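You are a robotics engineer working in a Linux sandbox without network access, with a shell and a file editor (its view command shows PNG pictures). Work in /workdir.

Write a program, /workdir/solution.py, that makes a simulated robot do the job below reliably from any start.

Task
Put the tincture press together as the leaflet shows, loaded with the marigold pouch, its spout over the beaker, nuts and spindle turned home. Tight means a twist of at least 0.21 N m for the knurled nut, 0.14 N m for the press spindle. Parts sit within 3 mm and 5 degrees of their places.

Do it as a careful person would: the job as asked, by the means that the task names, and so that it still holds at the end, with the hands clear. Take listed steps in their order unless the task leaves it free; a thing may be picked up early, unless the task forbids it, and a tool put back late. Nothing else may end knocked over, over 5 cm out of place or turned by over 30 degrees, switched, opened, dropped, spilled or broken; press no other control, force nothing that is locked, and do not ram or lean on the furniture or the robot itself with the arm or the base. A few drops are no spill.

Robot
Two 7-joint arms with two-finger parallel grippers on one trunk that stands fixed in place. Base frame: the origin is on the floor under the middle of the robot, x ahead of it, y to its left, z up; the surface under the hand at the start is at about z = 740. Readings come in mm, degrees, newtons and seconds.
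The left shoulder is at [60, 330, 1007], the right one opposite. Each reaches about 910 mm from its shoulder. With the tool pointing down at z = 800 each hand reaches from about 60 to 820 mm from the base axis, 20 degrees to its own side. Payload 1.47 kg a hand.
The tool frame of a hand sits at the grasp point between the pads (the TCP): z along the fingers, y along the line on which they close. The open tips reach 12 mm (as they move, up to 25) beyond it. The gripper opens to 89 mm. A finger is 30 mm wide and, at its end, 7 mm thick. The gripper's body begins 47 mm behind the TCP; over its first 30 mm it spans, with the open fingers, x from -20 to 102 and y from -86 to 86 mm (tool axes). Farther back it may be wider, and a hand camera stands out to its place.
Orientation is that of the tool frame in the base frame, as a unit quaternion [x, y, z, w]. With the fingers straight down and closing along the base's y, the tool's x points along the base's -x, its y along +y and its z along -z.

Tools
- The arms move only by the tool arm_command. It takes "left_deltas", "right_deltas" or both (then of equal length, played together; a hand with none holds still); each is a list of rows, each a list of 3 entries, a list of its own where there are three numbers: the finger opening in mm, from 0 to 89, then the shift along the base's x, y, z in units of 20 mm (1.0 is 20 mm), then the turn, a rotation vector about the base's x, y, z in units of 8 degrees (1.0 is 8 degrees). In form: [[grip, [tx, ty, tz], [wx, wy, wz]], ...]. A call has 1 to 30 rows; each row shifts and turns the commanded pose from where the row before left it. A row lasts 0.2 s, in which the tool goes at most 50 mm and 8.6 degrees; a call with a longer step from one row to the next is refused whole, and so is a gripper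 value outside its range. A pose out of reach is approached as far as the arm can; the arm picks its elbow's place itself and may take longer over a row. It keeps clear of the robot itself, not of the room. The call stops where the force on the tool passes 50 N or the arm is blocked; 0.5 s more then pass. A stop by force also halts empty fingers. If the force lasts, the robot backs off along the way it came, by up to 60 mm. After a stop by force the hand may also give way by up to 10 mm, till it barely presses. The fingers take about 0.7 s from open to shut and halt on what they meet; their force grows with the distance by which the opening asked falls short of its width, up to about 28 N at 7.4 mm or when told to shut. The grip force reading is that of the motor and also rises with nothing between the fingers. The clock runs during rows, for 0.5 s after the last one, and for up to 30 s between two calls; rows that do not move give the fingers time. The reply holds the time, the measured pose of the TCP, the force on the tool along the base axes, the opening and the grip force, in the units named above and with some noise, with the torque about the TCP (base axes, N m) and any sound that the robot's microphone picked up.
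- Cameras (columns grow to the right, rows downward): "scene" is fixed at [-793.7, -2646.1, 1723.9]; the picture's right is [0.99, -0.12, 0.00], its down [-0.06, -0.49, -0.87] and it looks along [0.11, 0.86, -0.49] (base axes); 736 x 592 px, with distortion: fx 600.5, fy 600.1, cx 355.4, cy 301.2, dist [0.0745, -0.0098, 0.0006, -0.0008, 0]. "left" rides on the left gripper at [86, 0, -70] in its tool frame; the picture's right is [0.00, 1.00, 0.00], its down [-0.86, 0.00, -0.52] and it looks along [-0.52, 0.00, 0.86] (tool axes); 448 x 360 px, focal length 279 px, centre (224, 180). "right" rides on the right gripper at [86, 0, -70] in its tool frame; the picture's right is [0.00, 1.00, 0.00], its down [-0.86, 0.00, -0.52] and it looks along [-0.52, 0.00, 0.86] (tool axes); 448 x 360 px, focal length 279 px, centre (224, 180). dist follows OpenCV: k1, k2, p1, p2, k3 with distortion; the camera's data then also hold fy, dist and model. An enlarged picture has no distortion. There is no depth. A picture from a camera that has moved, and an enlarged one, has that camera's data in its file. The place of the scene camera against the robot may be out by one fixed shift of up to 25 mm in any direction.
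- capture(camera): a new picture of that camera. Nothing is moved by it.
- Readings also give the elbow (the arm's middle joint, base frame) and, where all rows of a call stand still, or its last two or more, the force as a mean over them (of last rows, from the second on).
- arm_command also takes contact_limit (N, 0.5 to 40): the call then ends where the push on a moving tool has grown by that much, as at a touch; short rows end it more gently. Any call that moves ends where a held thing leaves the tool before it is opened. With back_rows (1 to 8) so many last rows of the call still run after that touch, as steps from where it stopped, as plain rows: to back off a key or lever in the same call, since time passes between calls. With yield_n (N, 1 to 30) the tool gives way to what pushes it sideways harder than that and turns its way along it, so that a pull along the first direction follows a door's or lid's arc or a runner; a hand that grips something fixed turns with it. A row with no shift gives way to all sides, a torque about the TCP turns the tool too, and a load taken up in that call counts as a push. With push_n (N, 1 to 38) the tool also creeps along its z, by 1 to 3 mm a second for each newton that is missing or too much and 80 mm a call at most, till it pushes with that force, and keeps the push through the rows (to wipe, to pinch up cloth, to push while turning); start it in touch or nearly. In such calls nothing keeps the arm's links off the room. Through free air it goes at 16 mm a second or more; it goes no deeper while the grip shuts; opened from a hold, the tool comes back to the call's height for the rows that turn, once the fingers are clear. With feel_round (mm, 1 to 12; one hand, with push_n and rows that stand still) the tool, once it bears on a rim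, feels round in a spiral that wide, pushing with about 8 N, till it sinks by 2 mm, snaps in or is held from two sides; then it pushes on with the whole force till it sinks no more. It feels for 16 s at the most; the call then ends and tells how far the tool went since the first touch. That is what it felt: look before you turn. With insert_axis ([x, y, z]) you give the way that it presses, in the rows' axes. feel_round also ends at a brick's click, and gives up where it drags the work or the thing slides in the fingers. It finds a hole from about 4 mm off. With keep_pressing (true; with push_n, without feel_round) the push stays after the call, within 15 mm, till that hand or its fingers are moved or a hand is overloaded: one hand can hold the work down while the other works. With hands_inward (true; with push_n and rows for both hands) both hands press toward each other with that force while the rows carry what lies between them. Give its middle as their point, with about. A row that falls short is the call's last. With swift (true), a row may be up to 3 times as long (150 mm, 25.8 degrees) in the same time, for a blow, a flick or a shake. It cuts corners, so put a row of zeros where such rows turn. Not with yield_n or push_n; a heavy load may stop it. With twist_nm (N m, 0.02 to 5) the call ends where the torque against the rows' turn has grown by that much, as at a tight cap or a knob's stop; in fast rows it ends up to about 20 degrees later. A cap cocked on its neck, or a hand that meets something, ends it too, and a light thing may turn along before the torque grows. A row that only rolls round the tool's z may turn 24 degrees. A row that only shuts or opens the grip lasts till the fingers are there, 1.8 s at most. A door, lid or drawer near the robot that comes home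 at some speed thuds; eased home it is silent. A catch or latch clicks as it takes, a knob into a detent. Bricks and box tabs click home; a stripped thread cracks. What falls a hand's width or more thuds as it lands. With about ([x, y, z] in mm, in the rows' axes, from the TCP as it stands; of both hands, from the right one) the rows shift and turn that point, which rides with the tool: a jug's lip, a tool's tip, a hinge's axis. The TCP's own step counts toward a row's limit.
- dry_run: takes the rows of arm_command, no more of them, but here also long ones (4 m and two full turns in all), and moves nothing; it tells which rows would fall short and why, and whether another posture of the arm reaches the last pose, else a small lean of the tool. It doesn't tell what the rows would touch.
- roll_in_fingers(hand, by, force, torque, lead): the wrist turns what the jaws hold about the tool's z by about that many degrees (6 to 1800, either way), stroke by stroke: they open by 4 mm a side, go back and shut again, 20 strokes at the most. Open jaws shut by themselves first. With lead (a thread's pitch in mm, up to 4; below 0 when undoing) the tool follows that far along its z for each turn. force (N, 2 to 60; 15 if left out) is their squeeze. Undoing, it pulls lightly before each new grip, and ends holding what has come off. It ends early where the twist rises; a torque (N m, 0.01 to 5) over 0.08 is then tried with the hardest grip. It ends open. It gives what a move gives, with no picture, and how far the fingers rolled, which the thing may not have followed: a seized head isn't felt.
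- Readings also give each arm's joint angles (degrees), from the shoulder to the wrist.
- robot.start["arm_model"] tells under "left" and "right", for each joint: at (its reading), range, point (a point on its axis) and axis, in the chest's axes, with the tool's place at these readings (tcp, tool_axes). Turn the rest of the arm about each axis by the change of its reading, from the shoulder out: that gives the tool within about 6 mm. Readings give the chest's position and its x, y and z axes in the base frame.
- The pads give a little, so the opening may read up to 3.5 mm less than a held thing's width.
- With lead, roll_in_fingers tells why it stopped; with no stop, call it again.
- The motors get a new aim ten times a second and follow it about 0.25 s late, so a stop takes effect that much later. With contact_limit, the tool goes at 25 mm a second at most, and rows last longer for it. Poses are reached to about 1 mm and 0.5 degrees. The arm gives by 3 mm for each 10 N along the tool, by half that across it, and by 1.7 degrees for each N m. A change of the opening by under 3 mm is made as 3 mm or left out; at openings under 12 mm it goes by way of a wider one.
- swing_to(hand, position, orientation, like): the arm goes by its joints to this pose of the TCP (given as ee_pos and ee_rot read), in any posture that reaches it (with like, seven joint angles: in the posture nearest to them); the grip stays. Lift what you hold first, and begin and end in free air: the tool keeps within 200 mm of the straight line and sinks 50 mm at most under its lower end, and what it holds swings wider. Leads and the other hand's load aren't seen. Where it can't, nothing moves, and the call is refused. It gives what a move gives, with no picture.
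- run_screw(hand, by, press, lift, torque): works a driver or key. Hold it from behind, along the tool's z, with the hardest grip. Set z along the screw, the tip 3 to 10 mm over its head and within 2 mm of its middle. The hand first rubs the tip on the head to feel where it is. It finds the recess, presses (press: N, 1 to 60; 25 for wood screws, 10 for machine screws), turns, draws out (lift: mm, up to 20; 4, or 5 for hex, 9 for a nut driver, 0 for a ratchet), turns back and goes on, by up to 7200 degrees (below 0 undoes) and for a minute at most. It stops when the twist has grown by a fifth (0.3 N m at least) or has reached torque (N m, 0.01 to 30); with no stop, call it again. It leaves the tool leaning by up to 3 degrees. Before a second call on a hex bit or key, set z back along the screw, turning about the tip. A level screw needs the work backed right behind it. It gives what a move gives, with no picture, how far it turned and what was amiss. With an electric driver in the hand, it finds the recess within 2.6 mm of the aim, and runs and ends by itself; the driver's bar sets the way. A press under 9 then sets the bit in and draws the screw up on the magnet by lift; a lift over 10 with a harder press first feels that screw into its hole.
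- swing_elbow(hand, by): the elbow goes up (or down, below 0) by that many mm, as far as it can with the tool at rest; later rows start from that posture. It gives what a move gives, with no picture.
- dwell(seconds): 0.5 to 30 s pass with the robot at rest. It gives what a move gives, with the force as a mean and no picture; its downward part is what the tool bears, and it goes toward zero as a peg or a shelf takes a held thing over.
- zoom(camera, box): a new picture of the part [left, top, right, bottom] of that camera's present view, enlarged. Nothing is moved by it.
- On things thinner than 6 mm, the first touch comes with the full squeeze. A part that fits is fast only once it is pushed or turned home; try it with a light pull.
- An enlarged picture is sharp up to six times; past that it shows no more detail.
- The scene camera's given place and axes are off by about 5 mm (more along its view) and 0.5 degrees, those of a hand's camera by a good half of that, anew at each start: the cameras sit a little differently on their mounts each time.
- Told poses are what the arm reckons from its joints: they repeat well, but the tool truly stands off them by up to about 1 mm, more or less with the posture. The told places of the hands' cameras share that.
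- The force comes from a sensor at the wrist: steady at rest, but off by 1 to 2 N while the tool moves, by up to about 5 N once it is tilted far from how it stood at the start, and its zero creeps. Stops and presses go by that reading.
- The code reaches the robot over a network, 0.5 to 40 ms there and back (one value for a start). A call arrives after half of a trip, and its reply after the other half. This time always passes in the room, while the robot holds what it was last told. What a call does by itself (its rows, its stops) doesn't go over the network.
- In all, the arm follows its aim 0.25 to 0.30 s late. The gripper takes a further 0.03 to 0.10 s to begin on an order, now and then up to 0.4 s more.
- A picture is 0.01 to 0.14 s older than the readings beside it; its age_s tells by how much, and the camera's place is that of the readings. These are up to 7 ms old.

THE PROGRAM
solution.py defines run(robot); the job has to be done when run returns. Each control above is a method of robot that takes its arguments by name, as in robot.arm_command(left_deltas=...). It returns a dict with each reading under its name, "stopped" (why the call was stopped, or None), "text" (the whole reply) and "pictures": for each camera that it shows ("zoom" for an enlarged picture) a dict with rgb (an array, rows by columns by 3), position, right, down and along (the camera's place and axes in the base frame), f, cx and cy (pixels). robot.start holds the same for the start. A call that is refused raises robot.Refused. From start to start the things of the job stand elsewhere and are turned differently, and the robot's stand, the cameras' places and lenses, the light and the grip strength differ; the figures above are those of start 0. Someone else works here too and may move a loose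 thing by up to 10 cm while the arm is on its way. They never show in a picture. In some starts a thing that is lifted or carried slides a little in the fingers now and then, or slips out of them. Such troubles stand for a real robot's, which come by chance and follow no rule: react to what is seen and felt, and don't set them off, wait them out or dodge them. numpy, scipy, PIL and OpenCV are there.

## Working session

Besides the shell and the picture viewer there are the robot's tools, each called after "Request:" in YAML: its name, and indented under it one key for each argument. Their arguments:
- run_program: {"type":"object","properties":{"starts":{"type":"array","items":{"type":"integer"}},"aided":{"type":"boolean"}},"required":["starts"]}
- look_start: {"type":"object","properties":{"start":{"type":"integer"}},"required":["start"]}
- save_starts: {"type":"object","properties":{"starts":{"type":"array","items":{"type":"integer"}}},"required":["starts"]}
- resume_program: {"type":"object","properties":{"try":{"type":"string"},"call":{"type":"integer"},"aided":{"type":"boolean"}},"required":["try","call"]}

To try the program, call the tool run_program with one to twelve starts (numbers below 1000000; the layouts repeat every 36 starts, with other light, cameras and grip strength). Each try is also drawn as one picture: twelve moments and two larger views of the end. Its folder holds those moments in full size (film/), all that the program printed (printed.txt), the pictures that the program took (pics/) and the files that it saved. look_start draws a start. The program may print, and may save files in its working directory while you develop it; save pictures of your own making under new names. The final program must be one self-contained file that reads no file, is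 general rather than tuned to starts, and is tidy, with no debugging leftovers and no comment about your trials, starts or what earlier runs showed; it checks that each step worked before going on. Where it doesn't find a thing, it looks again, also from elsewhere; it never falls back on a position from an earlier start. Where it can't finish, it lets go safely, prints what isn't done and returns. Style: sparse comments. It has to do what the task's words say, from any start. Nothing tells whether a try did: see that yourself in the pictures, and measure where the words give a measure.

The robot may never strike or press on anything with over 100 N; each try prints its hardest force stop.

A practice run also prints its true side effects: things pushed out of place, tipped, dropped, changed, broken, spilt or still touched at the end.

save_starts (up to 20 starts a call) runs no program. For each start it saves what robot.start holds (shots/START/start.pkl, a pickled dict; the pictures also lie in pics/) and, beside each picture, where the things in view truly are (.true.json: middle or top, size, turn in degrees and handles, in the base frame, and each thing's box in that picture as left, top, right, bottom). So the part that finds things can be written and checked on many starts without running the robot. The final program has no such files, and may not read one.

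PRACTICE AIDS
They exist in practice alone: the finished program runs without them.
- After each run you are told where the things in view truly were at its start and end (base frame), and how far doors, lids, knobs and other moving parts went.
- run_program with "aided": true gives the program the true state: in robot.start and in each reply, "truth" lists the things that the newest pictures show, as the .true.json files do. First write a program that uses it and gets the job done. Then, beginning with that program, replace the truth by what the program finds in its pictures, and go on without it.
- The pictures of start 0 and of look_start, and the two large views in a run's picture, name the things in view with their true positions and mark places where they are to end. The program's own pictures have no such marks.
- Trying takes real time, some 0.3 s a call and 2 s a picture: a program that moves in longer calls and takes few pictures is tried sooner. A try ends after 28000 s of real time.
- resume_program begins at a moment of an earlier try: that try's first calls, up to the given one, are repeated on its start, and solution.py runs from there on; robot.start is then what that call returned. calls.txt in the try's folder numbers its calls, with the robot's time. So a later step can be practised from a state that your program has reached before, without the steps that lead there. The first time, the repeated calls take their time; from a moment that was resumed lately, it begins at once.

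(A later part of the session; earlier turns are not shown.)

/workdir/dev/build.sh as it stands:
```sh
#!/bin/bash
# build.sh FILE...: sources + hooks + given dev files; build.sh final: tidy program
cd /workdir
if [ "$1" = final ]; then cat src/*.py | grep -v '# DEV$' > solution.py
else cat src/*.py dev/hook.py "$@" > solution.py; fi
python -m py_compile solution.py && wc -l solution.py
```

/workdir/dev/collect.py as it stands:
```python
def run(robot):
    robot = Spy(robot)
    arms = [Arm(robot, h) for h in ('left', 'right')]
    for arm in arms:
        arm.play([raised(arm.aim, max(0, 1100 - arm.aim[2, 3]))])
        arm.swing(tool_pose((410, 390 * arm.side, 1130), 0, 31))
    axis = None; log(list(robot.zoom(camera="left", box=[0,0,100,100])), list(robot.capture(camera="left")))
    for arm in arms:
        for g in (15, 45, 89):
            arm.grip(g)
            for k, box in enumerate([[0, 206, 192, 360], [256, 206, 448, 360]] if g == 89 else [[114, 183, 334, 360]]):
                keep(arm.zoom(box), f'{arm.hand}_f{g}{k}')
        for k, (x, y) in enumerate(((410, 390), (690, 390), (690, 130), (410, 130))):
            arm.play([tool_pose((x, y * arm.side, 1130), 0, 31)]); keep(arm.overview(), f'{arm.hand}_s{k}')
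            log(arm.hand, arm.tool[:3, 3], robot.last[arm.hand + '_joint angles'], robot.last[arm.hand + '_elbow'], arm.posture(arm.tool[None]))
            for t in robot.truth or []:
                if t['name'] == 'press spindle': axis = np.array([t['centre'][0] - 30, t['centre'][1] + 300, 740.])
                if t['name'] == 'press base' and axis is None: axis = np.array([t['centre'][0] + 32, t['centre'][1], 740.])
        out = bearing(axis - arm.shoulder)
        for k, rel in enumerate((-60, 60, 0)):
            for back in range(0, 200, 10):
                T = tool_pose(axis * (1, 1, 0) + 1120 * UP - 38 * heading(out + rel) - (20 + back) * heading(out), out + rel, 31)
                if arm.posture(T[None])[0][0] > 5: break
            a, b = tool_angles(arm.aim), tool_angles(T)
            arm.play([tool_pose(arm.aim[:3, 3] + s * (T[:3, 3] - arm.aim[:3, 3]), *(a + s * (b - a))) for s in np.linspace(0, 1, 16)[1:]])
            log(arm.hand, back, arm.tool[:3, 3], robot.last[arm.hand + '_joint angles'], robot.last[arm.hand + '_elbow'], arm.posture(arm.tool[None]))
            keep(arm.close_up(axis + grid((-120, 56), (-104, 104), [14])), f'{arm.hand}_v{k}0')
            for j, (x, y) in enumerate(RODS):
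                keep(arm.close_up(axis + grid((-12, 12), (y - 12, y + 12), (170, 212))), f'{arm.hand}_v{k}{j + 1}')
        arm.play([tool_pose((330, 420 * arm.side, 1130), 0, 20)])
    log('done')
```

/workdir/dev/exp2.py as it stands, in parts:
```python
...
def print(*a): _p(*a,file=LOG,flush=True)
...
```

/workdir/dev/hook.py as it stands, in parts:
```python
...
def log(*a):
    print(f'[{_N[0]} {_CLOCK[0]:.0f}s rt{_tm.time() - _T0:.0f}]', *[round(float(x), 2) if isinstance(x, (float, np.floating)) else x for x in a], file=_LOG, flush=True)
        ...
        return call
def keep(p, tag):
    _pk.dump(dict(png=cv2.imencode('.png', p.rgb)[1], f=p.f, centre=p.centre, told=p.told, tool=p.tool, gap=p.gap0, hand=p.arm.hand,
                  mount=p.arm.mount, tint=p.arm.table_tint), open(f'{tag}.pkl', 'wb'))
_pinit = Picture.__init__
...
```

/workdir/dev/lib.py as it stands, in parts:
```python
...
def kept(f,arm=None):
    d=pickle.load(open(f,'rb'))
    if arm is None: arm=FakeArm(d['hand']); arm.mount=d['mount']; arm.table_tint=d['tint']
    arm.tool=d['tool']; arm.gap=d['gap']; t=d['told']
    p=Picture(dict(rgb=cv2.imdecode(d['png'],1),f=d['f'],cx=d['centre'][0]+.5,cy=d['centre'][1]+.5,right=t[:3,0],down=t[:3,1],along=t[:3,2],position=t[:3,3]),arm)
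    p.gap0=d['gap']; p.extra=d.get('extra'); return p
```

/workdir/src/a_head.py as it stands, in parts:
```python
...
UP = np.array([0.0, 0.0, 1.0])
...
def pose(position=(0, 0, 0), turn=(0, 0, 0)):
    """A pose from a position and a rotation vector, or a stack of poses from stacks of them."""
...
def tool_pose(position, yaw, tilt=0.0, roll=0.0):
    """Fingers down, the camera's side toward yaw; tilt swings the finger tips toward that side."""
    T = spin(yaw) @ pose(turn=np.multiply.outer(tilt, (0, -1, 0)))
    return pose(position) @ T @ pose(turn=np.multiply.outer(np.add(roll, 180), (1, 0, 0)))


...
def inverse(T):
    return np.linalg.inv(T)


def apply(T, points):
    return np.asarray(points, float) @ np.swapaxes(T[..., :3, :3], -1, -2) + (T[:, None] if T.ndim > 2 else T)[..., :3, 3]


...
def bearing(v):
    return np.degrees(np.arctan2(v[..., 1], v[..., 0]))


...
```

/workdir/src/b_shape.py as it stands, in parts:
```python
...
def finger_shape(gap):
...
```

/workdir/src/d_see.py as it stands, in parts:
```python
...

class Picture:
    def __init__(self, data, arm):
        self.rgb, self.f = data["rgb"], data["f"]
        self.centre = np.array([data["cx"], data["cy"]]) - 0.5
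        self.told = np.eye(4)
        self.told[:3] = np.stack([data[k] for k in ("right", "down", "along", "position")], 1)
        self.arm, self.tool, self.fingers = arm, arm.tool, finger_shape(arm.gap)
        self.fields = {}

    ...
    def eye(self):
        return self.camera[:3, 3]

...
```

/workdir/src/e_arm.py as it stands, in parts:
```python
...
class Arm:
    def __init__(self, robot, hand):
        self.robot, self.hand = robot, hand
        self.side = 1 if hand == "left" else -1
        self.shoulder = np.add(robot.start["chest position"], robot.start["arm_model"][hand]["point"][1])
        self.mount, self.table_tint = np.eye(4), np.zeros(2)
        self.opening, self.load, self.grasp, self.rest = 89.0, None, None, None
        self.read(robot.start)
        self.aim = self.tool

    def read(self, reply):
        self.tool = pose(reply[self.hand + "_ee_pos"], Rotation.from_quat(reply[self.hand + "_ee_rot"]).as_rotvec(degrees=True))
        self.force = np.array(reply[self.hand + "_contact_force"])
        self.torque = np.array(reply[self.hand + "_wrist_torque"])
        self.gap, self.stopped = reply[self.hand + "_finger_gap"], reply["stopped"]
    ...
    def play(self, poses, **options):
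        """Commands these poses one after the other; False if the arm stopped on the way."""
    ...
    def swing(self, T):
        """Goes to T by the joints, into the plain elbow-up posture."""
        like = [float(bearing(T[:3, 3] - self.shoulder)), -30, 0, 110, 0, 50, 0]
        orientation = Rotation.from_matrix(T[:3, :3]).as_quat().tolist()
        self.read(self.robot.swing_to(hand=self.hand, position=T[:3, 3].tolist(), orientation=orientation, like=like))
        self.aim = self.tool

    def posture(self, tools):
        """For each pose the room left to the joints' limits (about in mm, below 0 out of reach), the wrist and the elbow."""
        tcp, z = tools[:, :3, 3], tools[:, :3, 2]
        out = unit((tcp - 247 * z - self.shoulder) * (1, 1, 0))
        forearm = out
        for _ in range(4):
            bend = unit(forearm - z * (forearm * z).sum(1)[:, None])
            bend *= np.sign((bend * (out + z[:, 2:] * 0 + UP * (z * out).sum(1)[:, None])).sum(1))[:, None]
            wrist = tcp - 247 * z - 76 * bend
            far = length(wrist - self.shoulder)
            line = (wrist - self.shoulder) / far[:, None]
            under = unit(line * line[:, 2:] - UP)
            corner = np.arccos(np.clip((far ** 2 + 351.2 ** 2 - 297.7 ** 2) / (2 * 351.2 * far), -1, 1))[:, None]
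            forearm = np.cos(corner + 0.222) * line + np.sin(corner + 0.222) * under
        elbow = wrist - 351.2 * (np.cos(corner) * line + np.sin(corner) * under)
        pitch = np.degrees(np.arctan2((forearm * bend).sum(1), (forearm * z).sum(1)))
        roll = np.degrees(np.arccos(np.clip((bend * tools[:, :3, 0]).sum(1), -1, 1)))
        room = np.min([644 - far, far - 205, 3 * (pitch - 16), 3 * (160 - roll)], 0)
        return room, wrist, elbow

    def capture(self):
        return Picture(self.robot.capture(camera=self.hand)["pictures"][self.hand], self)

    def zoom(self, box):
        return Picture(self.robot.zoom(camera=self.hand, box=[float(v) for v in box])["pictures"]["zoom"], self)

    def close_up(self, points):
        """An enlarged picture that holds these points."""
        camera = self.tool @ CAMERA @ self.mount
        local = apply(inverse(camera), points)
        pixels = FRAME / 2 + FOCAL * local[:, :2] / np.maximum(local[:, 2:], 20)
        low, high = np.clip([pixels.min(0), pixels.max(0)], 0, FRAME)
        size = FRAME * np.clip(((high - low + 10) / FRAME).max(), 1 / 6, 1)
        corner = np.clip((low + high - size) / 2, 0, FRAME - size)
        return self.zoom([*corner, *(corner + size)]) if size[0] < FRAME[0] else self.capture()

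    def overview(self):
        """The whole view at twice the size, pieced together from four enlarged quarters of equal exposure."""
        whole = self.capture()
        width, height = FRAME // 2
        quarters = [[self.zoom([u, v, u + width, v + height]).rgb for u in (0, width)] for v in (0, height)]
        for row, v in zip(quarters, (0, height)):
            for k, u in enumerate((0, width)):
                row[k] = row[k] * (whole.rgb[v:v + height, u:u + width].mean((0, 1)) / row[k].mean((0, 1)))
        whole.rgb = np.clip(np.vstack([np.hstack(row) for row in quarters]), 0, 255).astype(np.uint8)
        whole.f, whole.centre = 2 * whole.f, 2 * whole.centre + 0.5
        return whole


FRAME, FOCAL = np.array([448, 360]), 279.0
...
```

```bash
cd /workdir && cat runs/023_start7/log.txt | cut -c1-170
```

```text
[2 4s rt2] left swing [ 410.  390. 1130.] [ 0. 31. -0.] [4.1, -48.8, -11.6, 140.3, -6.6, 57.1, -3.9] [-10.  67.  -5.] [124.]
[4 9s rt5] right swing [ 410. -390. 1130.] [ 0. 31. -0.] [3.4, -48.9, -11.1, 140.5, -6.1, 56.9, -4.4] [-10. -64.  -4.] [124.]
[5 12s rt7] left 0 [ 689.  390. 1130.] [-0. 31.  0.] [9.0, 7.6, -16.7, 93.6, 7.7, 48.3, -10.6] [ 2. -9. -0.] [96.]
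[6 14s rt9] left 1 [ 689.  131. 1130.] [-0. 31.  0.] [26.7, 14.3, -7.3, 84.1, -10.8, 52.6, 24.4] [-2. -6. -0.] [85.]
[7 17s rt10] left 2 [ 409.  131. 1130.] [-0. 31.  0.] [35.2, -34.5, 3.0, 131.6, -19.9, 58.9, 44.6] [-7. -9. -1.] [131.]
[8 20s rt12] left 3 [ 665.   32. 1118.] [-86.  31.  -0.] [31.2, 36.9, -29.5, 51.0, 47.5, 88.5, -76.4] [ -5. -29.  -6.] [16.]
[9 26s rt15] left 4 [ 637.  -14. 1120.] [34. 31. -0.] [67.2, 48.1, -63.3, 47.8, 16.5, 84.5, 57.1] [-30. -54. -24.] [10.]
[10 28s rt16] left 5 [ 500.  300. 1000.] [100.  -0.  -0.] [102.4, 25.9, -109.4, 117.5, 25.6, 73.3, 83.0] [   6. -119.  -26.] [156.]
[11 33s rt19] left 6 [ 650.   20. 1001.] [-60.  15.   0.] [50.1, 33.7, -36.6, 74.8, 31.3, 67.7, -49.8] [-19. -52. -11.] [63.]
[12 36s rt21] left 7 [ 329.  250. 1000.] [-130.    0.    0.] [55.0, -46.5, -29.2, 144.6, -21.0, 78.7, -92.0] [ 57. 122. -24.] [110.]
[13 41s rt23] left 8 [ 600.   50. 1000.] [50. -0.  0.] [46.2, 29.9, -26.9, 74.0, 13.4, 79.4, 69.7] [-16. -34.  -4.] [59.]
[14 44s rt25] left 9 [ 759.  331. 1000.] [20. 20.  0.] [20.2, 33.9, -26.2, 74.4, 8.7, 55.6, 16.5] [  0. -41.  -5.] [60.]
[15 47s rt26] left 10 [ 410.  392. 1130.] [-0. 31.  0.] [22.9, -53.4, -22.8, 139.6, -23.2, 60.8, 9.3] [ -6. 143. -23.] [123.]
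[16 50s rt28] left 0 [ 691.  391. 1130.] [-0. 31.  0.] [34.9, 10.7, -45.8, 92.7, 15.5, 49.8, -15.5] [  5. -31.  -3.] [98.]
[17 51s rt29] REACH ['left hand out of reach, approached as far as the arm can: row 1']
[17 51s rt29] left   up [ 690.  391. 1130.] [-0. 31.  0.] [34.9, 10.6, -45.8, 92.8, 15.4, 49.7, -15.4] [  5. -31.  -3.] [98.]
[18 53s rt30] left 1 [ 690.  132. 1130.] [-0. 31.  0.] [53.8, 18.2, -40.8, 83.5, 3.3, 52.7, 16.1] [-13. -40.  -4.] [83.]
[19 54s rt31] REACH ['left hand out of reach, approached as far as the arm can: row 1']
[19 54s rt31] left   up [ 690.  131. 1130.] [-0. 31.  0.] [53.9, 18.2, -40.8, 83.6, 3.3, 52.6, 16.0] [-13. -40.  -4.] [83.]
[20 57s rt32] left 2 [ 410.  132. 1130.] [-0. 31.  0.] [65.7, -36.4, -18.5, 129.7, -37.0, 67.2, 57.6] [54. 53. -7.] [132.]
[21 58s rt33] REACH ['left hand out of reach, approached as far as the arm can: row 1']
[21 58s rt33] left   up [ 411.  132. 1130.] [-0. 31.  0.] [53.0, -34.5, -10.0, 130.3, -30.0, 63.3, 52.1] [27. 29. -1.] [132.]
[22 62s rt36] left 3 [ 665.   34. 1121.] [-86.  31.   0.] [37.7, 40.5, -46.2, 49.6, 59.0, 93.4, -79.2] [ -4. -45. -14.] [16.]
[23 63s rt37] REACH ['left hand out of reach, approached as far as the arm can: row 1']
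[23 63s rt37] left   up [ 664.   33. 1121.] [-86.  31.   0.] [34.0, 38.2, -36.3, 50.2, 51.9, 90.5, -77.6] [ -4. -35.  -9.] [16.]
[24 68s rt39] left 4 [ 639.  -13. 1120.] [33. 31.  0.] [67.2, 50.9, -69.0, 45.8, 22.4, 86.5, 54.8] [-30. -56. -28.] [8.]
[25 70s rt40] REACH ['left hand out of reach, approached as far as the arm can: row 1']
[25 70s rt40] left   up [ 640.  -11. 1119.] [34. 31.  0.] [57.3, 41.0, -36.1, 46.9, -5.4, 84.3, 64.9] [-21. -27.  -5.] [8.]
[26 72s rt42] left 5 [ 501.  301. 1000.] [99. -0.  0.] [55.2, -9.9, -48.4, 118.5, -7.8, 68.3, 109.5] [ 4. 37. -2.] [156.]
[27 73s rt42] REACH ['left hand out of reach, approached as far as the arm can: row 1']
[27 73s rt42] left   up [ 501.  301. 1000.] [99. -0.  0.] [55.2, -9.8, -48.4, 118.4, -7.9, 68.4, 109.5] [ 4. 36. -2.] [156.]
[28 78s rt45] left 6 [ 651.   22. 1000.] [-60.  15.  -0.] [39.8, 30.6, -21.3, 75.5, 22.3, 65.0, -45.7] [-12. -29.  -4.] [63.]
[29 79s rt45] REACH ['left hand out of reach, approached as far as the arm can: row 1']
[29 79s rt45] left   up [ 651.   22. 1000.] [-60.  15.  -0.] [39.9, 30.6, -21.4, 75.5, 22.3, 64.9, -45.6] [-12. -29.  -4.] [63.]
[30 82s rt47] left 7 [ 331.  252. 1000.] [-130.    0.   -0.] [42.0, -42.1, -20.2, 144.7, -13.7, 76.1, -100.1] [ 32.  80. -10.] [112.]
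[31 83s rt47] REACH ['left hand out of reach, approached as far as the arm can: row 1']
[31 83s rt47] left   up [ 331.  252. 1000.] [-130.    0.   -0.] [32.1, -40.1, -12.6, 145.0, -8.4, 74.7, -105.7] [17. 49. -4.] [112.]
[32 88s rt50] left 8 [ 602.   52. 1001.] [50.  0.  0.] [27.9, 27.5, -0.9, 74.5, 0.4, 78.1, 76.8] [-1. -1.  0.] [59.]
[33 89s rt51] REACH ['left hand out of reach, approached as far as the arm can: row 1']
[33 89s rt51] left   up [ 601.   52. 1000.] [50. -0.  0.] [27.8, 27.4, -0.8, 74.7, 0.4, 77.9, 76.6] [-0. -1. -0.] [60.]
[34 92s rt52] left 9 [ 761.  331. 1000.] [19. 20.  0.] [4.9, 32.1, -4.3, 73.8, -6.0, 55.7, 23.6] [ 1. -6. -1.] [58.]
[35 93s rt53] REACH ['left hand out of reach, approached as far as the arm can: row 1']
[35 93s rt53] left   up [ 761.  332. 1000.] [20. 20.  0.] [5.0, 32.0, -4.4, 74.0, -6.1, 55.6, 23.8] [-0. -6. -0.] [58.]
[36 95s rt54] left 10 [ 411.  392. 1129.] [-0. 31.  0.] [2.1, -48.6, -10.6, 140.5, -5.0, 56.6, -6.0] [-10.  60.  -4.] [123.]
[37 96s rt55] REACH ['left hand out of reach, approached as far as the arm can: row 1']
[37 96s rt55] left   up [ 411.  392. 1130.] [-0. 31.  0.] [2.1, -48.3, -10.6, 140.3, -5.0, 56.7, -5.9] [-10.  60.  -5.] [123.]
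[38 100s rt57] right 0 [ 690. -390. 1130.] [-0. 31.  0.] [8.1, 7.9, -15.7, 93.0, 7.5, 48.8, -10.3] [ 1.  9. -0.] [98.]
[39 103s rt59] right 1 [ 690. -130. 1129.] [-0. 31.  0.] [26.0, 14.7, -6.4, 83.5, -10.8, 53.0, 24.5] [-2.  5. -0.] [83.]
[40 106s rt60] right 2 [ 410. -131. 1130.] [ 0. 31. -0.] [35.3, -34.1, 2.8, 131.3, -19.9, 59.1, 44.6] [-6.  8. -0.] [132.]
[41 110s rt62] right 3 [ 665.  -33. 1121.] [86. 31. -0.] [31.0, 36.8, -29.3, 50.7, 47.5, 88.5, -76.0] [-5. 29. -6.] [16.]
[42 115s rt65] right 4 [ 639.   13. 1121.] [-34.  31.   0.] [66.3, 48.3, -62.7, 46.6, 16.5, 85.1, 57.2] [-29.  51. -22.] [8.]
[43 118s rt67] right 5 [ 502. -299. 1000.] [-100.   -0.   -0.] [101.8, 25.1, -108.5, 117.0, 25.0, 73.3, 83.6] [  5. 116. -25.] [156.]
[44 123s rt69] right 6 [ 651.  -20. 1000.] [60. 15. -0.] [49.7, 33.7, -36.0, 74.7, 31.1, 67.4, -49.3] [-19.  51. -10.] [62.]
[45 126s rt71] right 7 [ 331. -250. 1000.] [130.   0.   0.] [54.0, -45.5, -28.6, 144.2, -20.3, 78.4, -92.4] [  54. -118.  -23.] [112.]
[46 131s rt74] right 8 [ 602.  -50. 1000.] [-50.  -0.  -0.] [45.9, 30.4, -26.9, 73.3, 13.6, 79.7, 69.8] [-16.  34.  -5.] [57.]
[47 134s rt75] right 9 [ 761. -331. 1000.] [-20.  20.   0.] [19.7, 34.3, -25.8, 73.7, 9.1, 56.0, 16.4] [ 0. 40. -5.] [57.]
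[48 137s rt77] right 10 [ 411. -390. 1130.] [ 0. 31. -0.] [22.8, -53.2, -22.8, 139.7, -22.9, 60.4, 9.4] [  -7. -141.  -23.] [123.]
[49 141s rt79] right 0 [ 691. -391. 1130.] [ 0. 31. -0.] [35.0, 10.8, -46.1, 92.6, 16.1, 49.8, -15.7] [ 5. 31. -2.] [98.]
[50 142s rt79] REACH ['right hand out of reach, approached as far as the arm can: row 1']
[50 142s rt79] right   up [ 691. -391. 1130.] [ 0. 31. -0.] [35.0, 10.8, -46.1, 92.6, 16.0, 49.8, -15.7] [ 5. 31. -2.] [98.]
[51 144s rt81] right 1 [ 691. -132. 1130.] [ 0. 31. -0.] [54.6, 18.5, -42.0, 83.5, 4.2, 52.6, 15.7] [-13.  42.  -4.] [82.]
[52 145s rt81] REACH ['right hand out of reach, approached as far as the arm can: row 1']
[52 145s rt82] right   up [ 691. -132. 1130.] [ 0. 31. -0.] [54.6, 18.4, -42.0, 83.6, 4.3, 52.5, 15.6] [-13.  42.  -4.] [83.]
[53 149s rt83] right 2 [ 411. -131. 1130.] [ 0. 31. -0.] [66.3, -36.4, -19.0, 129.5, -37.1, 67.2, 57.9] [ 56. -54.  -7.] [132.]
[54 150s rt84] REACH ['right hand out of reach, approached as far as the arm can: row 1']
[54 150s rt84] right   up [ 412. -131. 1130.] [ 0. 31. -0.] [52.7, -34.4, -9.9, 130.3, -29.7, 62.9, 52.1] [ 26. -28.  -2.] [131.]
[55 153s rt86] right 3 [ 666.  -33. 1122.] [86. 31. -0.] [37.3, 40.7, -45.8, 49.0, 59.0, 93.2, -78.8] [ -4.  44. -13.] [15.]
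[56 154s rt86] REACH ['right hand out of reach, approached as far as the arm can: row 1']
[56 154s rt86] right   up [ 667.  -33. 1121.] [86. 31. -0.] [34.7, 39.2, -38.9, 49.4, 54.1, 91.3, -77.9] [ -4.  37. -10.] [15.]
[57 160s rt89] right 4 [ 640.   13. 1120.] [-34.  31.   0.] [67.5, 50.5, -68.5, 46.7, 21.8, 85.7, 55.3] [-31.  57. -28.] [8.]
[58 162s rt90] REACH ['right hand out of reach, approached as far as the arm can: row 1']
[58 162s rt90] right   up [ 640.   13. 1120.] [-34.  31.   0.] [67.6, 50.5, -68.5, 46.7, 21.8, 85.7, 55.3] [-31.  57. -27.] [8.]
[59 164s rt92] right 5 [ 502. -301. 1000.] [-100.   -0.    0.] [98.3, 30.6, -108.0, 117.0, 30.4, 75.3, 79.1] [ 11. 140. -36.] [154.]
[60 166s rt92] REACH ['right hand out of reach, approached as far as the arm can: row 1']
[60 166s rt92] right   up [ 502. -301. 1000.] [-100.   -0.    0.] [128.8, 10.5, -128.6, 118.4, 8.9, 68.2, 96.2] [-1. 41. -3.] [155.]
[61 171s rt95] right 6 [ 652.  -21. 1000.] [60. 15.  0.] [164.3, -48.0, -112.1, 73.0, -39.9, 71.5, -13.9] [ 62. -96. -46.] [60.]
[62 172s rt96] REACH ['right hand out of reach, approached as far as the arm can: row 1']
[62 172s rt96] right   up [ 652.  -22. 1000.] [60. 15.  0.] [172.6, -38.0, -131.4, 74.6, -22.3, 65.5, -21.8] [ 39. -68. -20.] [61.]
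[63 175s rt97] right 7 [ 332. -251. 1000.] [130.  -0.  -0.] [72.4, -55.0, -39.8, 143.1, -31.9, 85.3, -80.2] [ 105. -176.  -59.] [111.]
[64 176s rt98] REACH ['right hand out of reach, approached as far as the arm can: row 1']
[64 176s rt98] right   up [ 332. -251. 1000.] [130.  -0.   0.] [34.1, -40.2, -14.0, 144.9, -9.4, 74.7, -104.0] [ 20. -55.  -4.] [112.]
[65 181s rt101] right 8 [ 603.  -51. 1001.] [-50.  -0.  -0.] [29.4, 28.0, -3.2, 73.7, 1.6, 78.5, 76.2] [-2.  4. -1.] [58.]
[66 182s rt101] REACH ['right hand out of reach, approached as far as the arm can: row 1']
[66 182s rt101] right   up [ 603.  -51. 1000.] [-50.  -0.  -0.] [29.4, 28.0, -3.2, 73.8, 1.6, 78.4, 76.0] [-1.  5. -0.] [58.]
[67 185s rt103] right 9 [ 762. -332. 1000.] [-20.  20.   0.] [6.2, 32.5, -6.2, 73.2, -4.5, 56.1, 23.2] [ 0. 10. -1.] [56.]
[68 186s rt103] REACH ['right hand out of reach, approached as far as the arm can: row 1']
[68 186s rt103] right   up [ 762. -332. 1000.] [-20.  20.  -0.] [6.2, 32.6, -6.3, 73.1, -4.5, 56.1, 23.3] [-0. 10. -0.] [56.]
[69 188s rt105] right 10 [ 411. -393. 1129.] [ 0. 31.  0.] [3.6, -48.8, -11.7, 140.6, -6.3, 56.6, -4.7] [-11. -67.  -5.] [123.]
[70 190s rt105] REACH ['right hand out of reach, approached as far as the arm can: row 1']
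[70 190s rt105] right   up [ 412. -392. 1130.] [ 0. 31.  0.] [-11.4, -47.0, -1.7, 140.2, 6.5, 56.7, -15.2] [-2. -9. -0.] [123.]
```

```bash
cd /workdir
python - <<'E'
import re
s=open('src/d_see.py').read()
s=s.replace('''        self.told = np.eye(4)
        self.told[:3] = np.stack([data[k] for k in ("right", "down", "along", "position")], 1)
        self.arm, self.tool, self.fingers = arm, arm.tool, finger_shape(arm.gap)
''','''        self.told = told_camera(data)
        self.arm, self.tool, self.fingers = arm, self.told @ inverse(arm.camera), finger_shape(arm.gap)
''')
s=s.replace('''class Picture:''','''def told_camera(data):
    T = pose(data["position"])
    T[:3, :3] = Rotation.from_matrix(np.stack([data[axis] for axis in ("right", "down", "along")], 1)).as_matrix()
    return T


class Picture:''')
open('src/d_see.py','w').write(s)
s=open('src/e_arm.py').read()
s=s.replace('''        self.aim = self.tool

    def read''','''        self.aim = self.tool
        first = robot.start["pictures"][hand]
        self.camera, self.focal = inverse(self.tool) @ told_camera(first), first["f"]
        self.frame = np.array(first["rgb"].shape[1::-1])

    def read''')
s=s.replace('''        like = [float(bearing(T[:3, 3] - self.shoulder)), -30, 0, 110, 0, 50, 0]
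''','''        like = [-20, -50, 8, 140, 10, 60, -10]
''')
a=s.index('    def close_up'); 
s=s[:a]+'''    def close_up(self, points):
        """An enlarged picture that holds these points."""
        local = apply(inverse(self.tool @ self.camera @ self.mount), points)
        pixels = self.frame / 2 + self.focal * local[:, :2] / np.maximum(local[:, 2:], 20)
        low, high = np.clip([pixels.min(0), pixels.max(0)], 0, self.frame)
        size = self.frame * np.clip(((high - low + 10) / self.frame).max(), 1 / 6, 1)
        corner = np.clip((low + high - size) / 2, 0, self.frame - size)
        return self.zoom([*corner, *(corner + size)]) if size[0] < self.frame[0] else self.capture()

    def overview(self):
        """The whole view at twice the size, pieced together from four enlarged quarters brought to one exposure."""
        whole = self.capture()
        width, height = self.frame // 2
        corners = [(u, v) for v in (0, height) for u in (0, width)]
        quarters = [self.zoom([u, v, u + width, v + height]).rgb for u, v in corners]
        gains = [whole.rgb[v:v + height, u:u + width].mean() / rgb.mean() for (u, v), rgb in zip(corners, quarters)]
        quarters = [(rgb * gain / max(gains)).astype(np.uint8) for rgb, gain in zip(quarters, gains)]
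        whole.rgb = np.vstack([np.hstack(quarters[:2]), np.hstack(quarters[2:])])
        whole.f, whole.centre = 2 * whole.f, 2 * whole.centre + 0.5
        return whole


'''
s=s.replace("bend *= np.sign((bend * (out + z[:, 2:] * 0 + UP * (z * out).sum(1)[:, None])).sum(1))[:, None]","bend *= np.sign((bend * np.cross(np.cross(out, UP), z)).sum(1))[:, None]")
open('src/e_arm.py','w').write(s)
s=open('dev/hook.py').read()
s=s.replace("mount=p.arm.mount,","mount=p.arm.mount, camera=p.arm.camera, extra=extra,").replace("def keep(p, tag):","def keep(p, tag, extra=None):")
open('dev/hook.py','w').write(s)
s=open('dev/lib.py').read()
s=s.replace("arm.tool=d['tool'];","arm.camera=inverse(d['tool'])@d['told'];")
open('dev/lib.py','w').write(s)
s=open('dev/collect.py').read()
s=s.replace('; log(list(robot.zoom(camera="left", box=[0,0,100,100])), list(robot.capture(camera="left")))','')
s=s.replace("arm.play([tool_pose((x, y * arm.side, 1130), 0, 31)]);","arm.play([tool_pose((x, y * arm.side, 1130), 0, 31)] * 2);")
s=s.replace("for s in np.linspace(0, 1, 16)[1:]])","for s in np.r_[np.linspace(0, 1, 16)[1:], 1]])")
s=s.replace("    log('done')","""    for rows in ([[89, [0, 0, -1], [0, 0, 0]]], [[89, [5, 0, -1], [0, 0, 0]], [89, [25, 0, -1], [0, 0, 0]]]):
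        r = robot.dry_run(left_deltas=rows); log({k: v for k, v in r.items() if k not in ('truth', 'pictures')})
    log('done')""")
open('dev/collect.py','w').write(s)
E
python - <<'E'
import sys; sys.path.insert(0,'/workdir/dev')
from lib import *
print(np.cross(np.cross([1,0,0],UP),[0,0,-1]))
E
dev/build.sh dev/collect.py
```

```text
[1. 0. 0.]
778 solution.py
```

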